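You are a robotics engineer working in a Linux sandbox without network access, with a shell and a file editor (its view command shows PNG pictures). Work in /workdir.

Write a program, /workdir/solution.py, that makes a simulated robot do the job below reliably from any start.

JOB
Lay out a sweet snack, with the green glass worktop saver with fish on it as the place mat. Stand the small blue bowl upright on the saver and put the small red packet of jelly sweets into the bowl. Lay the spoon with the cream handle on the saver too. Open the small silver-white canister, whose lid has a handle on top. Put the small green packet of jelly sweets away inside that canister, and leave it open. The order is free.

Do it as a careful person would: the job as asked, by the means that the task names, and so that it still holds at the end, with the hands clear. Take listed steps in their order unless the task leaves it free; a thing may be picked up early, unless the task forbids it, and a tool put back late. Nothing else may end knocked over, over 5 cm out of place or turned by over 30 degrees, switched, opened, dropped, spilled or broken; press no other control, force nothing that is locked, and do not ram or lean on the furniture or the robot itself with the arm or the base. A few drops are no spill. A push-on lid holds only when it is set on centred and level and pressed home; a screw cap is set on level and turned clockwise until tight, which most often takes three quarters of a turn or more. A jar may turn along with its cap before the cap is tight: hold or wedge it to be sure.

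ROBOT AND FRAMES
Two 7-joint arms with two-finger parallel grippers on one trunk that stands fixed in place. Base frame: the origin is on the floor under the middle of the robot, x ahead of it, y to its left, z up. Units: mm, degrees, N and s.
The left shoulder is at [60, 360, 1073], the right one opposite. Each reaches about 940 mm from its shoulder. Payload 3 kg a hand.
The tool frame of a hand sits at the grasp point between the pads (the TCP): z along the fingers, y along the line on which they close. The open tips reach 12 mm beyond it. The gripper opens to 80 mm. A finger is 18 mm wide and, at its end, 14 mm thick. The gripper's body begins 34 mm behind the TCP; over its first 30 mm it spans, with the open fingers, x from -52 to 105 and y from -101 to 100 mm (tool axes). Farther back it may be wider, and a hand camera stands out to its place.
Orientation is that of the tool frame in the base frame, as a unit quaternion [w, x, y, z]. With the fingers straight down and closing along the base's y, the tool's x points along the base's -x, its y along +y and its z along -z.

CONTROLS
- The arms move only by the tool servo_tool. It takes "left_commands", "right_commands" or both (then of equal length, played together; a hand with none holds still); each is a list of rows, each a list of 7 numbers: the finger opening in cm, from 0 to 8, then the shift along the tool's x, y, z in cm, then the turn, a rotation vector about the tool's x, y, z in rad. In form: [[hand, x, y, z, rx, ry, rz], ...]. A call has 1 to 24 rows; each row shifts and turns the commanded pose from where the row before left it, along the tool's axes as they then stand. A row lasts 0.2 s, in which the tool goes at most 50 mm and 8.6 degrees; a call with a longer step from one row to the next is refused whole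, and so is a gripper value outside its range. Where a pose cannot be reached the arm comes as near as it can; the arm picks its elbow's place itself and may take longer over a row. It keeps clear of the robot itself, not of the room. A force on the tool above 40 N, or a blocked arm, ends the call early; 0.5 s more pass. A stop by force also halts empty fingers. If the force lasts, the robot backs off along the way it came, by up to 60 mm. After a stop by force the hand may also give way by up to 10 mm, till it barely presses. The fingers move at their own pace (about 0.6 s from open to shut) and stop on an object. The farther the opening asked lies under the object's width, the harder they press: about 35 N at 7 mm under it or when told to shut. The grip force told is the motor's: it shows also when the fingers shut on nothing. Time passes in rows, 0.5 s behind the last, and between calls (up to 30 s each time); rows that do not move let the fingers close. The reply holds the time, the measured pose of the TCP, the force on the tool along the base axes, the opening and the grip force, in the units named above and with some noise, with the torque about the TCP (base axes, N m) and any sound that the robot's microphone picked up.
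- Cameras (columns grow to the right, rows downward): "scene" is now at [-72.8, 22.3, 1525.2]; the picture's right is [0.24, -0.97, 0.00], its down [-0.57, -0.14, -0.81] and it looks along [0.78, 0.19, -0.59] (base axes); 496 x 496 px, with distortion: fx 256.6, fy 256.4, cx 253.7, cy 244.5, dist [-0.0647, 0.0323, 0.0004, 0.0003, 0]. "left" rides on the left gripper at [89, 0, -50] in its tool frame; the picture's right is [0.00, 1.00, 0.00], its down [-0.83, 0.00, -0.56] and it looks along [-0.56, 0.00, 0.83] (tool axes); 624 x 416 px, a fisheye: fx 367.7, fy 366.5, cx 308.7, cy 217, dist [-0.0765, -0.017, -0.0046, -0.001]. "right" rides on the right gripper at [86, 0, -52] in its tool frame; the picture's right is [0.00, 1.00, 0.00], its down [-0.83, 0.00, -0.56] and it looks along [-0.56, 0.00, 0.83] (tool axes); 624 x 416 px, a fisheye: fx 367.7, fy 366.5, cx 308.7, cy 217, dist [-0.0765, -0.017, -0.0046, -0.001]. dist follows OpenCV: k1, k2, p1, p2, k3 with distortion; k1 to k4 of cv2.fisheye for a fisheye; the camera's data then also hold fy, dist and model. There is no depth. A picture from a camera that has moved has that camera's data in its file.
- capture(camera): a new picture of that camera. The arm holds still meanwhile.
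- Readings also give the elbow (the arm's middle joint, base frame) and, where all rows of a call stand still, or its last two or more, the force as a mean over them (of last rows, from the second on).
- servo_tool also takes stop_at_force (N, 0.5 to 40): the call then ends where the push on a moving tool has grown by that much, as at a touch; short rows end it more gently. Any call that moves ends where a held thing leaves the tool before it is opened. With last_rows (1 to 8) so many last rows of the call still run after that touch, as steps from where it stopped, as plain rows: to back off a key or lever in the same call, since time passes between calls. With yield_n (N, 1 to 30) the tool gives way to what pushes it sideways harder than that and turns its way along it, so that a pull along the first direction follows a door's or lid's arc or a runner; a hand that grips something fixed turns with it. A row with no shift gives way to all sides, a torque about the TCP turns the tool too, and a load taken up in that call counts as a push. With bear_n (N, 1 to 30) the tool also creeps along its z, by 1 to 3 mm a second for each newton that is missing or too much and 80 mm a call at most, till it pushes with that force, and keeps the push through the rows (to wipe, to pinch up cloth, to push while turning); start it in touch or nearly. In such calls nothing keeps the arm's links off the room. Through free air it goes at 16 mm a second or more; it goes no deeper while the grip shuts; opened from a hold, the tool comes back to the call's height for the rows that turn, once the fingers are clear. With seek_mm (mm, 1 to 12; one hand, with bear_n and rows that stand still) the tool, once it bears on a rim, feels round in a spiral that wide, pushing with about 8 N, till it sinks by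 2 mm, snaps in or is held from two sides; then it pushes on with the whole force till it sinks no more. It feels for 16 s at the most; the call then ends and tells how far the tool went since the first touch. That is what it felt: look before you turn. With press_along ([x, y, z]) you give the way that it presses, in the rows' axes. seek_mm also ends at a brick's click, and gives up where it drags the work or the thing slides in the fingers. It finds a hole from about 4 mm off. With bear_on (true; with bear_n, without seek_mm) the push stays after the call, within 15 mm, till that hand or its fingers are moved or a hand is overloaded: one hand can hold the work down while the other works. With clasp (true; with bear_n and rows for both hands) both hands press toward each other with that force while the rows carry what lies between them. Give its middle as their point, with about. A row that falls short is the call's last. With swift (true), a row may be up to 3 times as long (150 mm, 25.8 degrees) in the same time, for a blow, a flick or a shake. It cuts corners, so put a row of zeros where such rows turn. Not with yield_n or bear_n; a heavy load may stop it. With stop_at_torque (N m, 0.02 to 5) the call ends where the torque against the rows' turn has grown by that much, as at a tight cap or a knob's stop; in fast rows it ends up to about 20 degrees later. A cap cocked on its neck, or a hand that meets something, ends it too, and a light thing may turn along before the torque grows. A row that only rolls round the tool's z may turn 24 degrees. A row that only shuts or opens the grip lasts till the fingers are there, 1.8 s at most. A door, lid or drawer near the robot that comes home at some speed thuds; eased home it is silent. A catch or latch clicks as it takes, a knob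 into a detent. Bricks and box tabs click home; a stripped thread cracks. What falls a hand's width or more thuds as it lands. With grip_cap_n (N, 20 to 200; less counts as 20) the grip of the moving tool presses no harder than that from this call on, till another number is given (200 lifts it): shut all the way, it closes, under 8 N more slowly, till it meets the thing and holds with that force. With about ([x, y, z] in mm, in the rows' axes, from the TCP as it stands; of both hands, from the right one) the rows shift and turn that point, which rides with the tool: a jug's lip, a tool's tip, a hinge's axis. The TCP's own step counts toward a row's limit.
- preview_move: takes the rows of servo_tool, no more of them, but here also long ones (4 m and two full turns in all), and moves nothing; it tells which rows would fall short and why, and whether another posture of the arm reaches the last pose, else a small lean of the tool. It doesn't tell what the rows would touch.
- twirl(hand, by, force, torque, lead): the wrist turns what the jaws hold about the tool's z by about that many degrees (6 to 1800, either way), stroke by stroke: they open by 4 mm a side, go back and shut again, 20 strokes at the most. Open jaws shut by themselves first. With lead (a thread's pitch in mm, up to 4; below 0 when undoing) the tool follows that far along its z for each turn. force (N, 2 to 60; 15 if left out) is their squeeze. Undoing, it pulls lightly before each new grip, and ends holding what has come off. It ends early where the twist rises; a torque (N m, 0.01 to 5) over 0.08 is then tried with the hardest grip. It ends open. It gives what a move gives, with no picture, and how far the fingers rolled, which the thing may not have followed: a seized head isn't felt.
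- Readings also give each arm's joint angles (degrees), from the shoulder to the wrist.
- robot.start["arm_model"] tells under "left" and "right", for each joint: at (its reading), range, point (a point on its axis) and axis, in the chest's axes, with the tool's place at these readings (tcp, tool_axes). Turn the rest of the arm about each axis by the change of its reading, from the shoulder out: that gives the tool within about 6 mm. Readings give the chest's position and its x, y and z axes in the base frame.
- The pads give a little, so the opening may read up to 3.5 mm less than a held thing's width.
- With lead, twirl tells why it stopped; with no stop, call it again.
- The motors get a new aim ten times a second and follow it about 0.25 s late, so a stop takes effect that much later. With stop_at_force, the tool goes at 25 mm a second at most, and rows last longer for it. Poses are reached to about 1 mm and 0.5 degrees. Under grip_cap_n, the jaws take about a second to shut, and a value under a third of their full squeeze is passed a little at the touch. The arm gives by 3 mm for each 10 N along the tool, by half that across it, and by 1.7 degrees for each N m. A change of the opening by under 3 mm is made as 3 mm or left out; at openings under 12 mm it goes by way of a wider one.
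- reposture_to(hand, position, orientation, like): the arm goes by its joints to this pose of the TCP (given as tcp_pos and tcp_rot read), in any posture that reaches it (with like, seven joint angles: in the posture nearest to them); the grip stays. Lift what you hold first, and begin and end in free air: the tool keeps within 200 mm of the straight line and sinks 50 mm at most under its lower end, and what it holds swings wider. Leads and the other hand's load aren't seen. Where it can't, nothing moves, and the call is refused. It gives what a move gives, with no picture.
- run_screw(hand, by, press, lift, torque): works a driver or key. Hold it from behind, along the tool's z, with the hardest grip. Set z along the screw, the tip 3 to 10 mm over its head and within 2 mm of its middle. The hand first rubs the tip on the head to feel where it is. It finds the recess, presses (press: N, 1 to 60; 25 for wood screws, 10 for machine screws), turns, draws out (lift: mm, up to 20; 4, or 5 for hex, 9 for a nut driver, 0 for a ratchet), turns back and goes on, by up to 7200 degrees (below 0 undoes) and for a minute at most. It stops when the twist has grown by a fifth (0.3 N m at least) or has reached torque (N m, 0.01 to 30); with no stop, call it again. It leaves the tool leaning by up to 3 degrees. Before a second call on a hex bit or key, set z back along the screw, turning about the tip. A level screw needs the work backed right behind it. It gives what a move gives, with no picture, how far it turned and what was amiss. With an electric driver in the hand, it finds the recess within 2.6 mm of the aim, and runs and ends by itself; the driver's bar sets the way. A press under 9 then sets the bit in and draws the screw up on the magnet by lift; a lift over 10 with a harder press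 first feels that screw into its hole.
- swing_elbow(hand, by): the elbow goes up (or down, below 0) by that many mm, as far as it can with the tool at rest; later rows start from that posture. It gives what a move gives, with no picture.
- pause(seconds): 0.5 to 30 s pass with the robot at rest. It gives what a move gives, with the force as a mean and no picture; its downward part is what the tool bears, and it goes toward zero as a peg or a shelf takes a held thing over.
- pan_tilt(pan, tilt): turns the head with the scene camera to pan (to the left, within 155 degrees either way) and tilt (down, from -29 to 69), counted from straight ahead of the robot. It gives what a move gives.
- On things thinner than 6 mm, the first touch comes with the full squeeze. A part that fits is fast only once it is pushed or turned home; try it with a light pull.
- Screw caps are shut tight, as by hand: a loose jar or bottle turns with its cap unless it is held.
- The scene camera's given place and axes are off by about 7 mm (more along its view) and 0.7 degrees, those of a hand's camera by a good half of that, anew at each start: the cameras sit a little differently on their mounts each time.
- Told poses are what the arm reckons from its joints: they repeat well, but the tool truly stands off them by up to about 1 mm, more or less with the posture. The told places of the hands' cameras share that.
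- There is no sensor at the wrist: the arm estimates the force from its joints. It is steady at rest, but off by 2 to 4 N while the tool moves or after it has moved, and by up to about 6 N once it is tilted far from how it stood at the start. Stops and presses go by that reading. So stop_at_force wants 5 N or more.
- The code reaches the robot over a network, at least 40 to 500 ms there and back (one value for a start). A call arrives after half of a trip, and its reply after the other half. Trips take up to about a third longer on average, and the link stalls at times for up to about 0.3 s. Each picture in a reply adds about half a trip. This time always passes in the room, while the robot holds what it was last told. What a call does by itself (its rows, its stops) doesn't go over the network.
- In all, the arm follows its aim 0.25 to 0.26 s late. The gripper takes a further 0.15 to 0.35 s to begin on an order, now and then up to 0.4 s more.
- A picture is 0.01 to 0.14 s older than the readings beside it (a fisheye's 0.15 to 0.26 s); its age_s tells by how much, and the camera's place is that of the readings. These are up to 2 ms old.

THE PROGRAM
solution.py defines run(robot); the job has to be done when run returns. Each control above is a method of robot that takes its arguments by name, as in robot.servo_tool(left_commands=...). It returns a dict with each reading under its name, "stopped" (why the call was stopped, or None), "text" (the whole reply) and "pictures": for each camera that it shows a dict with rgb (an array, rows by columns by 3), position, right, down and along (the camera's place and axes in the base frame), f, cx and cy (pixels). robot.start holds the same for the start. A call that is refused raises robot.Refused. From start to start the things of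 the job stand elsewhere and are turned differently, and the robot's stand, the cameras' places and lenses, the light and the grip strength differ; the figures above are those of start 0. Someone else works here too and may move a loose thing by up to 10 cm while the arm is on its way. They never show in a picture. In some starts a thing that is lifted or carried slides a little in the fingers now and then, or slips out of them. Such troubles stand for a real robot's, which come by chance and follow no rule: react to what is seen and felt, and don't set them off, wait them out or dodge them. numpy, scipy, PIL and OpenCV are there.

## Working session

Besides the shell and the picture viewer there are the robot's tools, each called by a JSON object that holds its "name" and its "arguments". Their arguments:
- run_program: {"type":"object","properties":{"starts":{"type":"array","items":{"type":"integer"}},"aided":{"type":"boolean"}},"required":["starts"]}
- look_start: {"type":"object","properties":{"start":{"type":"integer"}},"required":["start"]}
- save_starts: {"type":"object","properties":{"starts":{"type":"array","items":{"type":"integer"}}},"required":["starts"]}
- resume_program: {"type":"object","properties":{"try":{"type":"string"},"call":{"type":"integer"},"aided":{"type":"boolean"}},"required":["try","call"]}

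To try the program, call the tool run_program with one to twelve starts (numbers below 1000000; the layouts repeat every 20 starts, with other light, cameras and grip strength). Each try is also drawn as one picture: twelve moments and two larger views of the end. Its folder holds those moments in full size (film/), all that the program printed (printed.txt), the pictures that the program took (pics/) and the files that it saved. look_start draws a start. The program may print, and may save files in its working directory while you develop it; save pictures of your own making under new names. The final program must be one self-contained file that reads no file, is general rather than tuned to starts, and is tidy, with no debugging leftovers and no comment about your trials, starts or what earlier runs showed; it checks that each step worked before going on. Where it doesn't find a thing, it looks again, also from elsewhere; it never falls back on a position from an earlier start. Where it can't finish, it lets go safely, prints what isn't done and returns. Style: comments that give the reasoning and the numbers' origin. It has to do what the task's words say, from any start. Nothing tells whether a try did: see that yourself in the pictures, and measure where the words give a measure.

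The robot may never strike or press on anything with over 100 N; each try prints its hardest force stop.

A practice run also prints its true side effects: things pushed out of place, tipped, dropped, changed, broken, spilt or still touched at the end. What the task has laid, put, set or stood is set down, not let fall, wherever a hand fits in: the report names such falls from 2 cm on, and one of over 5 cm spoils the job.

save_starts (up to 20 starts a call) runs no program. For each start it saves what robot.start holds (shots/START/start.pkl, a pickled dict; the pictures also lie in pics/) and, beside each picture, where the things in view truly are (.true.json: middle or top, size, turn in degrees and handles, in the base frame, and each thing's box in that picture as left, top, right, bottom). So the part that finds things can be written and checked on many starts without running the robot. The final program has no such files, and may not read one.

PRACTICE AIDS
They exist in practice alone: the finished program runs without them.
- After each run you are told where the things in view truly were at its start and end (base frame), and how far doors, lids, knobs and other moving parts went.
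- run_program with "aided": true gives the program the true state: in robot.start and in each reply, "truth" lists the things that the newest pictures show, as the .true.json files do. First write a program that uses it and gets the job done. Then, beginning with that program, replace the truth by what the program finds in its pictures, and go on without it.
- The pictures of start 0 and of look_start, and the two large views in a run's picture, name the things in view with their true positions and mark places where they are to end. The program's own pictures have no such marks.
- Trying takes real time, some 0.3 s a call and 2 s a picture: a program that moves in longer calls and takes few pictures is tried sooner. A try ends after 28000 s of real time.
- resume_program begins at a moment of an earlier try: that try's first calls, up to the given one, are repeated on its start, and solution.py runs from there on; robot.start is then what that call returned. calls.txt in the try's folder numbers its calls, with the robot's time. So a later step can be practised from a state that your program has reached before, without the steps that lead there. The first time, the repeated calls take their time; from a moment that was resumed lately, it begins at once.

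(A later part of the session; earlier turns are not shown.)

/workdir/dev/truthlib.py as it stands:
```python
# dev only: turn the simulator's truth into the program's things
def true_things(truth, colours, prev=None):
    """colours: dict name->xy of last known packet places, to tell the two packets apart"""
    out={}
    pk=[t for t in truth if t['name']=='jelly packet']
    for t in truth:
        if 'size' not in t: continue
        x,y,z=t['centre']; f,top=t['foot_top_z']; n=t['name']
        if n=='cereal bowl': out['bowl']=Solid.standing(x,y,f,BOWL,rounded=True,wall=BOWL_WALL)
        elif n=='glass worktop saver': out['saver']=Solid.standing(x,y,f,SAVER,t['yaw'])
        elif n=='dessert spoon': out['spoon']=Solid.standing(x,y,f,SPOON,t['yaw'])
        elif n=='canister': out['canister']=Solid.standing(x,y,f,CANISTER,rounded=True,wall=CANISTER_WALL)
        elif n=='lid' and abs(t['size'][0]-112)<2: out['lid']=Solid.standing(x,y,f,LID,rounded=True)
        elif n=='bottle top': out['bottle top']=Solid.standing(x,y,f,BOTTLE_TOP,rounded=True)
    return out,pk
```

{"name": "run_program", "arguments": {"starts": [20,21,24,25,27,28], "aided": true}}

```text
start 20: the program ran to its end; ended at 389 s after 168 calls; force stops 0; side effects: none; picture: runs/013_start20/film.png
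truly, at the start (base frame, mm): cereal bowl middle [870.0, 340.0, 938.0], turned 0.0 degrees; glass worktop saver middle [655.0, 335.0, 913.0], turned 0.0 degrees; jelly packet middle [652.0, 70.0, 925.0], turned 29.0 degrees; dessert spoon middle [609.0, -31.0, 914.0], turned -168.0 degrees; canister middle [810.0, -55.0, 977.0], turned -107.0 degrees; jelly packet middle [577.0, -129.0, 925.0], turned -134.0 degrees; lid middle [810.0, -55.0, 1053.0], turned -107.0 degrees
truly, at the end (base frame, mm): cereal bowl middle [693.0, 278.0, 944.0], turned 33.0 degrees; glass worktop saver middle [655.0, 335.0, 913.0], turned 0.0 degrees; jelly packet middle [691.0, 280.0, 952.0], turned 59.0 degrees; dessert spoon middle [651.0, 437.0, 920.0], turned 0.0 degrees; canister middle [810.0, -53.0, 977.0], turned -107.0 degrees; jelly packet middle [815.0, -52.0, 956.0], turned -62.0 degrees; kitchen scale tare button middle [582.0, -402.0, 938.0], slid to -0.0 (shut 0.0, open 3.0); wipes pack middle [725.0, -355.0, 994.0]; kettle lid middle [650.0, 792.0, 1135.0], turned to -0.0 degrees (shut 0.0, open 82.0); wipes pack middle [700.0, -350.0, 964.0]; kitchen scale middle [670.0, -357.0, 929.0], turned 0.0 degrees; medicine bottle cap middle [833.0, -316.0, 1068.0], turned -50.0 degrees; electric kettle middle [645.0, 768.0, 1028.0], turned -100.0 degrees; kettle switch middle [541.0, 755.0, 948.0], turned to 0.0 degrees (shut 0.0, open 14.0)
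truly, parts that move: kettle lid turns from 0 (shut) to 82 (open) degrees: -0 at the start, -0 to -0 on the way, -0 at the end; kettle switch turns from 0 (shut) to 14 (open) degrees: 0 at the start, 0 to 0 on the way, 0 at the end; kitchen scale tare button slides from 0 (shut) to 3 (open) mm: -0 at the start, -0 to -0 on the way, -0 at the end; end cupboard top drawer slides from 0 (shut) to 380 (open) mm: 0 at the start, 0 to 0 on the way, 0 at the end; dishwasher program dial turns from 0 (shut) to 240 (open) degrees: 0 at the start, 0 to 0 on the way, 0 at the end
ded pose now 
PUT lid right [ 652.  -118.9  952.2  -40.    27.9    0.1] foot 908.7 F [-0.5, 0.2, 1.4]
 LOOK #118 r [ 701  -53 1280    1   42    0] cpu 1.0: saver 0,9 -0d | bowl -0,7 | red p 2,5,z-8 | green -1,5 6d | lid 0,6 | canis -1,4 | bottl 0,6 | jar at [953 225 985]
 LOOK #121 r [ 600   35 1075  -30   22    0] cpu 0.8: red p 0,-1,z-8 | green 0,1 4d | lid 0,4 | bottl 1,2
TAKE green packet ('right', array([632. ,  14.1, 991.4, -30.4,  22. ,  -0.2]), 29.7) t 290.5
DROP green packet on lid [ 633. -108. 1108.] [ 653. -117.  932.]
Setback: dropped on purpose.
 LOOK #129 r [ 600   16 1280    5   42    0] cpu 1.7: saver -1,8 -0d | bowl -1,5 | spoon 2,9 1d | red p 1,3,z-8 | green -1,6 -0d | lid -2,5 | canis -1,6 | bottl -1,5
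 LOOK #132 r [ 478  -10 1021  -33   45    0] cpu 1.8: green -0,2 0d
TAKE green packet ('right', array([530.7, -47.5, 958.4, -31.9,  45.2,  -0. ]), 29.7) t 316.8
 LOOK #138 r [ 657   56  999 -180  -45    0] cpu 0.1: HELD green packet [0. 0. 2.] tilt [90]
   #140 t333 r rows 16 g p [658.3  55.6 974.7] q [ 79  37 -48 109 -20  10  65] w 29.7 F [-0.9, -0.2, 1.5] stopped in row 12 (right hand): the force on the tool changed by as much as was asked; the commanded pose now 
PUT green packet right [ 658.3   55.6  974.7 -180.4  -44.9   -0.4] foot 911.5 F [-0.9, -0.2, 1.5]
 LOOK #146 r [ 627   56 1281    6   42    0] cpu 0.8: saver -1,7 -0d | bowl -1,4 | spoon 1,8 0d | red p 1,2,z-8 | green -1,5 -1d | lid -2,5 | canis -2,5 | bottl -1,5
 LOOK #149 r [ 641   60 1075   -1   22    0] cpu 0.8: red p 0,-1,z-8 | green -0,2 -1d | lid -1,4 | bottl -0,2
TAKE green packet ('right', array([675.7,  57.8, 991.9,  -0.6,  21.9,  -0.1]), 29.7) t 358.9
 LOOK #154 r [ 809  -55 1149    9   29    1] cpu 0.2: bowl 0,2 | red p 2,-0,z-8 | HELD green packet [-1.  1. -0.] tilt [89] | canis -1,3 | bottl -1,5
PUT green packet right [ 813.5  -50.7 1024.2   10.1   22.     0.1] foot 942.2 F [-0.7, -0.2, -0.9]
 LOOK #162 r [ 699  -51 1280    1   42    0] cpu 0.4: saver -1,9 -0d | bowl -1,6 | red p 1,4,z-8 | green -7,2,z22 | canis -2,3 | bottl -1,6 | jar at [952 225 985]
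 LOOK #164 r [ 700  -51 1280    1   42    0] cpu 0.4: saver -1,9 -0d | bowl -1,7 | red p 1,5,z-8 | green -7,3,z22 | canis -2,4 | bottl -0,6 | jar at [952 226 985]
 LOOK #167 l [ 603  438 1280   16   42    0] cpu 0.5: saver -2,1 -0d | bowl 0,2 | spoon 1,2 1d | red p 2,0,z-8 | bottl at [763 167 931] | jar at [948 222 985]
The snack is laid out and the green packet is in the open canister.
END t 388.7 cpu 53.766251278

start 21: the program ran to its end; ended at 518 s after 243 calls; force stops 0; side effects: none; picture: runs/013_start21/film.png
truly, at the start (base frame, mm): cereal bowl middle [905.0, 277.0, 938.0], turned 0.0 degrees; glass worktop saver middle [690.0, 272.0, 913.0], turned 0.0 degrees; jelly packet middle [639.0, -165.0, 925.0], turned 164.0 degrees; dessert spoon middle [599.0, -18.0, 914.0], turned 90.0 degrees; canister middle [891.0, -90.0, 977.0], turned 160.0 degrees; jelly packet middle [787.0, -274.0, 925.0], turned 92.0 degrees; kettle lid middle [650.0, 692.0, 1135.0], turned to -0.0 degrees (shut 0.0, open 82.0)
truly, at the end (base frame, mm): cereal bowl middle [695.0, 293.0, 944.0], turned 5.0 degrees; glass worktop saver middle [690.0, 272.0, 913.0], turned 0.0 degrees; jelly packet middle [695.0, 293.0, 951.0], turned -171.0 degrees; dessert spoon middle [678.0, 168.0, 920.0], turned 0.0 degrees; canister middle [896.0, -91.0, 977.0], turned 160.0 degrees; jelly packet middle [896.0, -92.0, 956.0], turned 46.0 degrees; kettle lid middle [650.0, 692.0, 1135.0], turned to -0.0 degrees (shut 0.0, open 82.0); kitchen scale tare button middle [582.0, -502.0, 938.0], slid to -0.0 (shut 0.0, open 3.0); wipes pack middle [725.0, -455.0, 994.0]; wipes pack middle [700.0, -450.0, 964.0]; electric kettle middle [645.0, 668.0, 1028.0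], turned -100.0 degrees; medicine bottle cap middle [833.0, -416.0, 1068.0], turned -50.0 degrees; kettle switch middle [541.0, 655.0, 948.0], turned to 0.0 degrees (shut 0.0, open 14.0); kitchen scale middle [670.0, -457.0, 929.0], turned 0.0 degrees; medicine bottle middle [833.0, -416.0, 996.0], turned -50.0 degrees; kettle base middle [650.0, 695.0, 921.0], turned -100.0 degrees
truly, parts that move: kettle lid turns from 0 (shut) to 82 (open) degrees: -0 at the start, -0 to -0 on the way, -0 at the end; kettle switch turns from 0 (shut) to 14 (open) degrees: 0 at the start, 0 to 0 on the way, 0 at the end; kitchen scale tare button slides from 0 (shut) to 3 (open) mm: -0 at the start, -0 to -0 on the way, -0 at the end; dishwasher program dial turns from 0 (shut) to 240 (open) degrees: 0 at the start, 0 to 0 on the way, 0 at the end; end cupboard top drawer slides from 0 (shut) to 380 (open) mm: 0 at the start, 0 to 0 on the way, 0 at the end
e tool changed by as much as was asked; the commanded pose now li
Setback: the green packet met something on its way down.
 LOOK #201 l [ 638 -105  955   40   45   -1] cpu 0.3: HELD green packet [-14. -12.  11.] tilt [26]
   #203 t433 l rows 16 g p [ 638.2 -105.5  925.1] q [-89 -70 113  81  18  55 -99] w 59.6 F [1.3, -1.9, 3.4] stopped in row 13 (left hand): the force on the tool changed by as much as was asked; the commanded pose now l
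PUT green packet left [ 638.2 -105.5  925.1   40.3   44.8   -0. ] foot 907.9 F [1.3, -1.9, 3.4]
   #208 t443 REPOSTURE left q [  36    8    8   91  -33   50 -130] [603.0, -92.4, 1279.8] None
 LOOK #209 l [ 603  -92 1280   -8   42    0] cpu 0.9: saver 4,-2 -1d | bowl 4,-3 | spoon 7,1 2d | red p 4,-3,z-7 | green 5,-0 -0d | lid 6,-1 | canis 7,1 | bottl 4,0 | jar at [996 163 985]
 LOOK #211 l [ 608 -132  992   40   45    0] cpu 0.9: green 2,2 -0d | lid 2,0
TAKE green packet ('left', array([654.8, -89.4, 928.2,  39.8,  45.2,   0.1]), 60.0) t 455.6
 LOOK #217 l [654 -90 996  80 -45   0] cpu 0.2: HELD green packet [ 1. -0. -2.] tilt [90]
   #219 t468 l rows 16 g p [654.5 -89.2 970.3] q [  3  40  34  91  32  43 -94] w 60.0 F [1.5, -2.4, 1.6] stopped in row 13 (left hand): the force on the tool changed by as much as was asked; the commanded pose now l
PUT green packet left [654.5 -89.2 970.3  80.  -44.9   0.1] foot 908.6 F [1.5, -2.4, 1.6]
 LOOK #224 l [ 604  -93 1280   -8   42    0] cpu 1.3: saver 3,-4 -0d | bowl 3,-4 | spoon 6,0 2d | red p 3,-4,z-7 | green 5,0 78d | lid 6,-1 | canis 7,1 | bottl 4,0 | jar at [994 163 985]
 LOOK #228 r [ 608  -85 1065  -10   34    0] cpu 1.0: spoon 5,1 3d | green 1,0 78d | lid 1,-2 | bottl 1,-1
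TAKE green packet ('right', array([654.3, -92.6, 991.7, -10.5,  33.9,  -0. ]), 29.6) t 493.7
 LOOK #233 r [ 892  -90 1150   20   41    0] cpu 0.3: spoon 2,1 1d | HELD green packet [1. 1. 0.] tilt [90] | canis 2,-1 | bottl 2,-0 | jar at [989 157 985]
PUT green packet right [ 897.2  -90.3 1031.2   20.2   33.6   -0.4] foot 949.3 F [-0.3, -1.6, -0.9]
 LOOK #240 r [ 701  -90 1280   -1   42    0] cpu 0.3: saver 3,-1 -1d | bowl 4,-2 | spoon 4,2 1d | red p 4,-2,z-7 | green 1,1,z22 | lid 1,-0 | canis 1,0 | bottl 3,-0 | jar at [989 159 985]
 LOOK #242 r [ 700  -90 1279   -1   42    0] cpu 0.4: saver 2,-1 -0d | bowl 4,-2 | spoon 4,3 1d | red p 4,-2,z-7 | green 1,1,z22 | lid 1,1 | canis 1,0 | bottl 2,0 | jar at [989 159 985]
The snack is laid out and the green packet is in the open canister.
END t 518.3 cpu 78.163450565

start 24: the program ran to its end; ended at 358 s after 159 calls; force stops 0; side effects: none; picture: runs/013_start24/film.png
truly, at the start (base frame, mm): cereal bowl middle [905.0, 270.0, 938.0], turned 0.0 degrees; glass worktop saver middle [690.0, 265.0, 913.0], turned 0.0 degrees; jelly packet middle [670.0, -62.0, 925.0], turned -76.0 degrees; dessert spoon middle [599.0, -25.0, 914.0], turned 90.0 degrees; canister middle [796.0, -173.0, 977.0], turned -108.0 degrees; jelly packet middle [772.0, -31.0, 925.0], turned 163.0 degrees; lid middle [796.0, -173.0, 1053.0], turned -108.0 degrees; medicine bottle cap middle [833.0, -416.0, 1068.0], turned -50.0 degrees; wipes pack middle [725.0, -455.0, 994.0]; wipes pack middle [700.0, -450.0, 964.0]; medicine bottle middle [833.0, -416.0, 996.0], turned -50.0 degrees; kitchen scale middle [670.0, -457.0, 929.0], turned 0.0 degrees; kitchen scale tare button middle [582.0, -502.0, 938.0], slid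 to -0.0 (shut 0.0, open 3.0); bottle top middle [800.0, 95.0, 931.0], turned 0.0 degrees
truly, at the end (base frame, mm): cereal bowl middle [671.0, 205.0, 944.0], turned 1.0 degrees; glass worktop saver middle [690.0, 266.0, 913.0], turned 0.0 degrees; jelly packet middle [671.0, 207.0, 952.0], turned -80.0 degrees; dessert spoon middle [687.0, 363.0, 920.0], turned 0.0 degrees; canister middle [796.0, -173.0, 977.0], turned -108.0 degrees; jelly packet middle [791.0, -177.0, 956.0], turned -98.0 degrees; kettle lid middle [650.0, 692.0, 1135.0], turned to -0.0 degrees (shut 0.0, open 82.0); kitchen scale tare button middle [582.0, -502.0, 938.0], slid to -0.0 (shut 0.0, open 3.0); wipes pack middle [725.0, -455.0, 994.0]; wipes pack middle [700.0, -450.0, 964.0]; electric kettle middle [645.0, 668.0, 1028.0], turned -100.0 degrees; medicine bottle cap middle [833.0, -416.0, 1068.0], turned -50.0 degrees; kettle switch middle [541.0, 655.0, 948.0], turned to 0.0 degrees (shut 0.0, open 14.0); kitchen scale middle [670.0, -457.0, 929.0], turned 0.0 degrees; medicine bottle middle [833.0, -416.0, 996.0], turned -50.0 degrees; kettle base middle [650.0, 695.0, 921.0], turned -100.0 degrees
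truly, parts that move: kitchen scale tare button slides from 0 (shut) to 3 (open) mm: -0 at the start, -0 to -0 on the way, -0 at the end; kettle lid turns from 0 (shut) to 82 (open) degrees: -0 at the start, -0 to -0 on the way, -0 at the end; kettle switch turns from 0 (shut) to 14 (open) degrees: 0 at the start, 0 to 0 on the way, 0 at the end; end cupboard top drawer slides from 0 (shut) to 380 (open) mm: 0 at the start, 0 to 0 on the way, 0 at the end; dishwasher program dial turns from 0 (shut) to 240 (open) degrees: 0 at the start, 0 to 0 on the way, 0 at the end; kitchen roll turns from 0 (shut) to 360 (open) degrees: 0 at the start, 0 to 0 on the way, 0 at the end
281   -4   42    0] cpu 0.5: saver -1,5 -0d | bowl -0,-0 | red p -0,-2,z-8 | lid -1,1 | canis -2,2 | bottl at [800  97 931] | jar at [986 155 985]
 LOOK #111 r [ 623  -84 1081  -31    8    0] cpu 0.7: bowl 1,-3 | green 0,-0 29d | lid -1,-0
TAKE green packet ('right', array([633.9, -92.9, 992. , -30.1,   8. ,   0. ]), 29.5) t 264.4
DROP green packet on lid [ 695.    8. 1108.] [722.  -3. 932.]
Setback: dropped on purpose.
 LOOK #119 r [ 600  -92 1281    2   42    0] cpu 1.5: saver -3,-2 0d | bowl -1,0 | spoon 0,4 3d | red p -1,-2,z-8 | green -0,1 5d | lid -1,2 | canis -2,2 | bottl -2,2
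 LOOK #122 r [ 529   64 1022  -18   45    0] cpu 1.9: bowl -2,-1 | red p -2,-3,z-8 | green -1,5,z4 1d
TAKE green packet ('right', array([594.1,  43.4, 963.4, -27.5,  42.7,   8.6]), 31.0) t 288.3
 LOOK #129 r [ 593 -155  997  -80  -45    0] cpu 0.2: HELD green packet [ 1. -4.  4.] tilt [90]
   #131 t301 r rows 16 g p [ 593.4 -155.4  976.5] q [   2   13    8  120   52   60 -124] w 29.7 F [1.8, 0.4, -0.6] stopped in row 11 (right hand): the force on the tool changed by as much as was asked; the commanded pose now 
PUT green packet right [ 593.4 -155.4  976.5  -79.5  -45.1    0.1] foot 914.6 F [1.8, 0.4, -0.6]
 LOOK #136 r [ 600 -137 1281    0   42    0] cpu 1.0: saver -2,4 0d | bowl -1,1 | spoon 2,4 3d | red p -1,-1,z-8 | green -1,2 -90d | lid -1,2 | canis -2,1 | bottl at [799  97 931] | jar at [987 155 985]
 LOOK #139 r [ 586 -119 1080  -80    8    0] cpu 0.7: green -0,-1 -90d | lid 1,1 | bottl -0,-0
TAKE green packet ('right', array([ 590.1, -133. ,  992.3,  -80.1,    7.9,    0.2]), 29.5) t 324.1
 LOOK #145 r [ 790 -172 1150    0   15    0] cpu 0.5: bowl 1,-3 | HELD green packet [1. 1. 0.] tilt [89] | lid -0,0 | canis -1,2 | bottl 0,-5
PUT green packet right [ 794.5 -171.  1017.3    0.     8.3   -0.2] foot 934.8 F [-1.0, 0.6, -0.6]
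 LOOK #153 r [ 699 -171 1280   -4   42    0] cpu 0.4: saver -2,4 -0d | bowl -1,-1 | red p -1,-3,z-8 | green 2,6,z22 | lid -0,1 | canis -3,2 | bottl at [798  97 931] | jar at [984 153 985]
 LOOK #155 r [ 700 -171 1280   -4   42    0] cpu 0.3: saver -2,4 -0d | bowl -0,-1 | red p -0,-3,z-8 | green 3,5,z22 | lid -0,1 | canis -2,1 | bottl at [799  97 931] | jar at [985 153 985]
 LOOK #158 l [ 638  363 1280   12   42    0] cpu 0.5: saver -0,-1 -0d | bowl 3,-2 | spoon 2,0 1d | red p 3,-4,z-8 | lid at [725  -5 932] | bottl at [800  95 931] | jar at [989 148 985]
The snack is laid out and the green packet is in the open canister.
END t 357.6 cpu 44.469875295

start 25: the program ran to its end; ended at 511 s after 192 calls; force stops 0; side effects: none; picture: runs/013_start25/film.png
truly, at the start (base frame, mm): cereal bowl middle [858.0, 240.0, 938.0], turned 0.0 degrees; glass worktop saver middle [643.0, 235.0, 913.0], turned 0.0 degrees; jelly packet middle [723.0, -314.0, 925.0], turned -128.0 degrees; dessert spoon middle [624.0, -36.0, 914.0], turned 176.0 degrees; canister middle [899.0, -62.0, 977.0], turned 48.0 degrees; jelly packet middle [710.0, -129.0, 925.0], turned 88.0 degrees
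truly, at the end (base frame, mm): cereal bowl middle [623.0, 174.0, 944.0], turned 19.0 degrees; glass worktop saver middle [643.0, 235.0, 913.0], turned 0.0 degrees; jelly packet middle [622.0, 172.0, 952.0], turned -27.0 degrees; dessert spoon middle [648.0, 369.0, 920.0], turned 0.0 degrees; canister middle [899.0, -64.0, 977.0], turned 48.0 degrees; jelly packet middle [898.0, -63.0, 956.0], turned -106.0 degrees; kettle lid middle [650.0, 692.0, 1135.0], turned to -0.0 degrees (shut 0.0, open 82.0); kitchen scale tare button middle [582.0, -502.0, 938.0], slid to -0.0 (shut 0.0, open 3.0); wipes pack middle [725.0, -455.0, 994.0]; wipes pack middle [700.0, -450.0, 964.0]; electric kettle middle [645.0, 668.0, 1028.0], turned -100.0 degrees; medicine bottle cap middle [833.0, -416.0, 1068.0], turned -50.0 degrees; kettle switch middle [541.0, 655.0, 948.0], turned to 0.0 degrees (shut 0.0, open 14.0); kitchen scale middle [670.0, -457.0, 929.0], turned 0.0 degrees; medicine bottle middle [833.0, -416.0, 996.0], turned -50.0 degrees; kettle base middle [650.0, 695.0, 921.0], turned -100.0 degrees
truly, parts that move: kettle lid turns from 0 (shut) to 82 (open) degrees: -0 at the start, -0 to -0 on the way, -0 at the end; kettle switch turns from 0 (shut) to 14 (open) degrees: 0 at the start, 0 to 0 on the way, 0 at the end; kitchen scale tare button slides from 0 (shut) to 3 (open) mm: -0 at the start, -0 to -0 on the way, -0 at the end; dishwasher program dial turns from 0 (shut) to 240 (open) degrees: 0 at the start, 0 to 0 on the way, 0 at the end; end cupboard top drawer slides from 0 (shut) to 380 (open) mm: 0 at the start, 0 to 0 on the way, 0 at the end
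 -122.2,   34. ,   -0. ]), 29.7) t 382.6
 LOOK #151 r [ 894  -66 1151   20   41    0] cpu 0.4: bowl!! 33,-24 | HELD green packet [1. 0. 0.] tilt [90] | canis 1,-1 | bottl 0,-2 | jar at [939 113 985]
PUT green packet right [ 898.3  -64.  1031.5   19.7   34.4    0.2] foot 949.8 F [1.8, -0.5, 0.0]
 LOOK #158 r [ 700  -64 1280    0   42    0] cpu 0.8: saver -2,-6 -0d | bowl -0,-2 | spoon -3,-1 0d | red p 1,0,z-8 | green -2,-2,z22 | lid -3,-2 | canis -3,-1 | bottl -2,-2 | jar at [935 117 985]
 LOOK #160 r [ 700  -65 1280    1   42    0] cpu 0.7: saver -1,-7 -0d | bowl 0,-2 | spoon -3,-2 0d | red p 1,-0,z-8 | green -2,-3,z22 | lid -3,-2 | canis -3,-2 | bottl -2,-2 | jar at [935 116 985]
 LOOK #164 l [ 679  -80 1014   11   12    0] cpu 0.7: spoon 1,-2 1d | bottl 1,-3
TAKE spoon ('left', array([702.2, -74.7, 926.1,  10.6,  12.2,   0. ]), 13.0) t 438.8
   #168 t441 l rows 6  p [ 701.9  -74.8 1009.6] q [  37   41   -2   70   -9   61 -130] w 0.0 F [0.6, -0.3, 0.1] stopped in row 6 (left hand): the held thing left the tool; the commanded pose is now the measured one
Setback: the spoon slipped out of the left hand.
 LOOK #170 l [ 631  -78 1280   -7   42    0] cpu 1.1: saver 4,-6 -0d | bowl 3,-5 | spoon 3,-3 0d | red p 4,-3,z-8 | green 3,-2,z22 | lid 4,-3 | canis 2,-1 | bottl 3,-3 | jar at [941 119 985]
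 LOOK #173 l [ 694  -82 1014    7   12    0] cpu 0.7: spoon 1,-2 0d | bottl 2,-7
TAKE spoon ('left', array([712. , -79.2, 926.7,   7.3,  11.9,  -0.3]), 13.0) t 471.6
 LOOK #180 l [624 369 957 180  12   0] cpu 0.2: HELD spoon [-0. -0.  9.] tilt []
   #182 t489 l rows 16 g p [626.  368.8 935.3] q [ 30  22 -34 112  13  62 -10] w 12.8 F [0.6, -0.5, 1.7] stopped in row 11 (left hand): the force on the tool changed by as much as was asked; the commanded pose now l
PUT spoon left [626.  368.8 935.3 179.7  11.9  -0.3] foot 918.5 F [0.6, -0.5, 1.7]
 LOOK #187 l [ 601  370 1280   13   42   -1] cpu 0.5: saver 4,-1 0d | bowl 5,-2 | spoon 5,-1 1d | red p 6,-0,z-8 | green 9,-5,z22 | canis 8,-4 | bottl at [759  63 931] | jar at [946 118 985]
 LOOK #189 l [ 699  -64 1279   -5   42    1] cpu 0.4: saver 3,-7 -0d | red p 6,-0,z-8 | green 2,-2,z22 | lid 4,-4 | canis 1,-1 | bottl 3,-3 | jar at [941 118 985]
 LOOK #191 l [ 604  368 1279   13   42    0] cpu 0.5: saver 4,-1 0d | bowl 5,-3 | spoon 6,-2 1d | red p 6,-1,z-8 | green 9,-5,z22 | canis 8,-4 | bottl at [758  63 931] | jar at [945 117 985]
The snack is laid out and the green packet is in the open canister.
END t 510.5 cpu 109.160494673

start 27: the program ran to its end; ended at 487 s after 200 calls; force stops 0; side effects: none; picture: runs/013_start27/film.png
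truly, at the start (base frame, mm): cereal bowl middle [905.0, 253.0, 938.0], turned 0.0 degrees; glass worktop saver middle [690.0, 248.0, 913.0], turned 0.0 degrees; jelly packet middle [713.0, -47.0, 925.0], turned 93.0 degrees; dessert spoon middle [573.0, -77.0, 914.0], turned 79.0 degrees; canister middle [811.0, -184.0, 977.0], turned 115.0 degrees; jelly packet middle [688.0, -228.0, 925.0], turned 87.0 degrees; lid middle [811.0, -184.0, 1053.0], turned 115.0 degrees; medicine bottle cap middle [833.0, -366.0, 1068.0], turned -50.0 degrees; bottle top middle [800.0, 78.0, 931.0], turned 0.0 degrees; wipes pack middle [725.0, -405.0, 994.0]; wipes pack middle [700.0, -400.0, 964.0]; lid middle [985.0, 133.0, 1047.0], turned 0.0 degrees; kitchen scale tare button middle [582.0, -452.0, 938.0], slid to -0.0 (shut 0.0, open 3.0); kitchen scale middle [670.0, -407.0, 929.0], turned 0.0 degrees
truly, at the end (base frame, mm): cereal bowl middle [673.0, 194.0, 944.0], turned 7.0 degrees; glass worktop saver middle [690.0, 248.0, 913.0], turned 0.0 degrees; jelly packet middle [674.0, 193.0, 953.0], turned 60.0 degrees; dessert spoon middle [694.0, 349.0, 920.0], turned 0.0 degrees; canister middle [811.0, -186.0, 977.0], turned 115.0 degrees; jelly packet middle [810.0, -188.0, 956.0], turned 143.0 degrees; kettle lid middle [650.0, 742.0, 1135.0], turned to -0.0 degrees (shut 0.0, open 82.0); kitchen scale tare button middle [582.0, -452.0, 938.0], slid to -0.0 (shut 0.0, open 3.0); wipes pack middle [725.0, -405.0, 994.0]; wipes pack middle [700.0, -400.0, 964.0]; medicine bottle cap middle [833.0, -366.0, 1068.0], turned -50.0 degrees; kitchen scale middle [670.0, -407.0, 929.0], turned 0.0 degrees; electric kettle middle [645.0, 718.0, 1028.0], turned -100.0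 degrees; kettle switch middle [541.0, 705.0, 948.0], turned to 0.0 degrees (shut 0.0, open 14.0); medicine bottle middle [833.0, -366.0, 996.0], turned -50.0 degrees
truly, parts that move: kitchen scale tare button slides from 0 (shut) to 3 (open) mm: -0 at the start, -0 to -0 on the way, -0 at the end; kettle lid turns from 0 (shut) to 82 (open) degrees: -0 at the start, -0 to -0 on the way, -0 at the end; kettle switch turns from 0 (shut) to 14 (open) degrees: 0 at the start, 0 to 0 on the way, 0 at the end; end cupboard top drawer slides from 0 (shut) to 380 (open) mm: 0 at the start, 0 to 0 on the way, 0 at the end; dishwasher program dial turns from 0 (shut) to 240 (open) degrees: 0 at the start, 0 to 0 on the way, 0 at the end
6 1281   -5   42    0] cpu 0.6: saver 1,-2 -1d | bowl 3,-10 | red p 2,-9,z-9 | lid 0,-3 | canis -1,-4 | bottl at [801  72 931] | jar at [984 126 985]
 LOOK #148 r [ 666  -48 1080  -31    8    0] cpu 0.8: bowl -0,-13 | green 2,-2 87d | lid -0,-2 | bottl -2,-5
TAKE green packet ('right', array([678.8, -52.4, 991.9, -30.1,   8. ,   0.3]), 29.6) t 365.3
DROP green packet on lid [ 662. -154. 1107.] [ 632. -185.  932.]
Setback: dropped on purpose.
 LOOK #156 r [ 628  -53 1279    2   42    0] cpu 2.2: saver 0,-5 -1d | bowl 1,-7 | spoon 5,-7 1d | red p 0,-6,z-9 | green 0,-4 -0d | lid -0,-4 | canis 1,-3 | bottl -0,-5
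 LOOK #161 l [739  -9 996 245  40   0] cpu 2.2: green -0,-2 1d
TAKE green packet ('left', array([713.9, -61.4, 928.4, 245.8,  40. ,  -0.3]), 59.8) t 401.0
 LOOK #168 l [695 -29 996 200 -50   0] cpu 0.2: HELD green packet [ 0.  0. -2.] tilt [90]
   #170 t416 l rows 16 g p [695.2 -29.5 970.2] q [-85 -74 104  98  43  30  43] w 59.8 F [1.1, 0.5, 1.9] stopped in row 13 (left hand): the force on the tool changed by as much as was asked; the commanded pose now l
PUT green packet left [695.2 -29.5 970.2 199.8 -50.   -0.1] foot 908.3 F [1.1, 0.5, 1.9]
   #176 t433 REPOSTURE left q [  15    8   24   92  -34   48 -131] [647.1, -28.8, 1280.2] None
 LOOK #177 l [ 647  -29 1280   -5   42    0] cpu 1.1: saver -1,3 0d | bowl 2,0 | spoon 2,3 1d | red p 1,1,z-9 | green 2,1 60d | lid 3,1 | canis 2,2 | bottl 1,2 | jar at [987 135 985]
 LOOK #181 r [ 696  -14 1081  -70    8    0] cpu 1.4: green -1,-2 59d | bottl -3,-4
TAKE green packet ('right', array([696.5, -30.4, 991.7, -70.7,   7.9,  -0. ]), 29.6) t 452.5
 LOOK #186 r [ 807 -186 1149    0   15    0] cpu 1.0: bowl!! 8,-12 | HELD green packet [1. 0. 6.] tilt [90] | canis 1,-1 | bottl at [803  69 931]
PUT green packet right [ 812.1 -187.5 1017.1    0.2    7.8   -0.1] foot 935.3 F [-0.4, -1.3, -0.3]
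 LOOK #194 r [ 700 -188 1280   -5   42    0] cpu 0.4: saver 1,-2 -1d | bowl 3,-10 | red p 2,-9,z-9 | green -0,-2,z22 | lid 0,-4 | canis -1,-4 | bottl at [801  72 931] | jar at [984 125 985]
 LOOK #196 r [ 700 -187 1280   -5   42    0] cpu 0.5: saver 1,-2 -1d | bowl 3,-10 | red p 2,-9,z-9 | green -0,-2,z22 | lid 0,-4 | canis -1,-4 | bottl at [800  72 931] | jar at [984 125 985]
 LOOK #199 l [ 647  351 1280   12   42    0] cpu 0.6: saver 0,3 -0d | bowl 3,3 | spoon 3,2 1d | red p 2,4,z-9 | bottl at [801  82 931] | jar at [987 137 985]
The snack is laid out and the green packet is in the open canister.
END t 486.7 cpu 63.581904444

start 28: the program ran to its end; ended at 403 s after 193 calls; force stops 0; side effects: none; picture: runs/013_start28/film.png
truly, at the start (base frame, mm): cereal bowl middle [916.0, 340.0, 938.0], turned 0.0 degrees; glass worktop saver middle [701.0, 335.0, 913.0], turned 0.0 degrees; jelly packet middle [712.0, 22.0, 925.0], turned 42.0 degrees; dessert spoon middle [617.0, -11.0, 914.0], turned -85.0 degrees; canister middle [888.0, -43.0, 977.0], turned 137.0 degrees; jelly packet middle [749.0, -113.0, 925.0], turned 58.0 degrees
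truly, at the end (base frame, mm): cereal bowl middle [685.0, 271.0, 944.0], turned -18.0 degrees; glass worktop saver middle [701.0, 335.0, 913.0], turned 0.0 degrees; jelly packet middle [684.0, 271.0, 951.0], turned 50.0 degrees; dessert spoon middle [676.0, 481.0, 920.0], turned 11.0 degrees; canister middle [888.0, -43.0, 977.0], turned 137.0 degrees; jelly packet middle [889.0, -46.0, 956.0], turned -13.0 degrees; kitchen scale tare button middle [632.0, -402.0, 938.0], slid to -0.0 (shut 0.0, open 3.0); kettle lid middle [700.0, 792.0, 1135.0], turned to -0.0 degrees (shut 0.0, open 82.0); wipes pack middle [775.0, -355.0, 994.0]; wipes pack middle [750.0, -350.0, 964.0]; kitchen scale middle [720.0, -357.0, 929.0], turned 0.0 degrees; kettle switch middle [591.0, 755.0, 948.0], turned to 0.0 degrees (shut 0.0, open 14.0); medicine bottle cap middle [883.0, -316.0, 1068.0], turned -50.0 degrees; electric kettle middle [695.0, 768.0, 1028.0], turned -100.0 degrees
truly, parts that move: kettle lid turns from 0 (shut) to 82 (open) degrees: -0 at the start, -0 to -0 on the way, -0 at the end; kettle switch turns from 0 (shut) to 14 (open) degrees: 0 at the start, 0 to 0 on the way, 0 at the end; kitchen scale tare button slides from 0 (shut) to 3 (open) mm: -0 at the start, -0 to -0 on the way, -0 at the end; dishwasher program dial turns from 0 (shut) to 240 (open) degrees: 0 at the start, 0 to 0 on the way, 0 at the end; end cupboard top drawer slides from 0 (shut) to 380 (open) mm: 0 at the start, 0 to 0 on the way, 0 at the end
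.5, 266.5,  39.8,  -0. ]), 63.2) t 311.1
 LOOK #152 l [ 726   49 1002  219  -50    0] cpu 0.2: HELD green packet [ 2. -2. -1.] tilt [90]
   #154 t325 l rows 16 g p [725.7  47.8 974.5] q [ 26  35  10  90 -67  60 113] w 60.2 F [0.8, -1.8, 0.9] stopped in row 14 (left hand): the force on the tool changed by as much as was asked; the commanded pose now l
PUT green packet left [725.7  47.8 974.5 220.7 -50.1   0.5] foot 906.5 F [0.8, -1.8, 0.9]
 LOOK #160 l [ 678   48 1281   -2   42    0] cpu 0.8: saver 1,2 0d | bowl 3,1 | red p 4,1,z-7 | green 2,2 90d | lid 4,1 | canis 4,3 | bottl 2,2 | jar at [1000  225  985]
 LOOK #164 r [ 682   98 1060  -42   40    0] cpu 0.6: green -0,1 90d | lid -1,1 | bottl 1,-0
TAKE green packet ('right', array([727.6,  50.9, 991.3, -42.2,  40. ,   0.2]), 29.9) t 353.5
   #168 t355 r rows 23  p [ 726.9   50.8 1059.5] q [ 44  44  -7  62 -37  71 -87] w 19.8 F [2.2, -2.4, -1.0] stopped in row 4 (right hand): the held thing left the tool; the commanded pose is now the measured one
Setback: the green packet slipped out of the right hand.
 LOOK #170 r [ 677   50 1280    5   42    0] cpu 1.4: saver 2,3 -1d | bowl 1,1 | red p 2,1,z-7 | green -1,3 -1d | lid -2,2 | canis -1,1 | bottl -0,1 | jar at [1000  220  985]
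 LOOK #173 r [ 679   98 1061  -42   40    0] cpu 1.9: green -0,1 0d | lid -0,1 | bottl 1,-0
TAKE green packet ('right', array([729.4,  52.1, 992.4, -41.7,  40. ,   0.2]), 29.9) t 370.9
 LOOK #178 r [ 885  -44 1151   20   47    0] cpu 0.3: HELD green packet [-0.  0. -0.] tilt [91] | canis -1,3 | bottl 2,1 | jar at [1000  218  985]
   #180 t381 r rows 23 g p [ 885.5  -40.2 1096.4] q [   8   49   21   60  -26   31 -167] w 29.8 F [2.5, -4.6, -1.2] stopped in row 13 (right hand): the force on the tool changed by as much as was asked; the commanded pose now 
PUT green packet right [ 888.3  -40.4 1035.4   19.7   39.6    0.1] foot 952.8 F [0.9, -2.5, -2.2]
 LOOK #187 r [ 699  -41 1280    2   42    0] cpu 0.4: saver 2,2 -1d | bowl 1,0 | red p 2,0,z-7 | green -3,3,z22 | lid -1,2 | canis -2,0 | bottl 0,0 | jar at [996 218 985]
 LOOK #189 r [ 701  -39 1280    2   42    0] cpu 0.4: saver 3,2 -1d | bowl 2,1 | red p 3,1,z-7 | green -3,3,z22 | lid -1,1 | canis -2,0 | bottl 1,0 | jar at [998 219 985]
 LOOK #192 l [ 628  479 1279   18   42    0] cpu 0.4: saver 4,4 -0d | bowl 6,3 | spoon 6,3 1d | red p 7,3,z-7 | bottl at [816 169 931] | jar at [1003  222  985]
The snack is laid out and the green packet is in the open canister.
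END t 403.4 cpu 54.263873315
```

```bash
cd /workdir && ls && wc -l src/*.py && cat dev/build.sh && ls runs | tail -20
```

```text
dev
old
pics
runs
shots
solution.py
src
start0
v
  271 src/a_head.py
  417 src/b_see.py
  152 src/c_arm.py
  318 src/d_plan.py
  328 src/e_job.py
 1486 total
#!/bin/bash
# build.sh final | dev HELP VERBOSE
cd /workdir
cat src/*.py > solution.py
if [ "$1" = dev ]; then
  { echo; echo "HELP=$2; VERBOSE=$3; LAY=$(cat dev/layouts.json)"; cat dev/truthlib.py dev/wrap.py; [ -n "$4" ] && cat dev/$4.py; } >> solution.py
fi
python3 -m py_compile solution.py && rm -rf __pycache__
011_start36
012_start40
012_start41
012_start42
012_start43
012_start44
012_start45
012_start46
012_start47
012_start48
012_start49
013_start20
013_start21
013_start24
013_start25
013_start27
013_start28
103_start3
107_start7
114_start14
```

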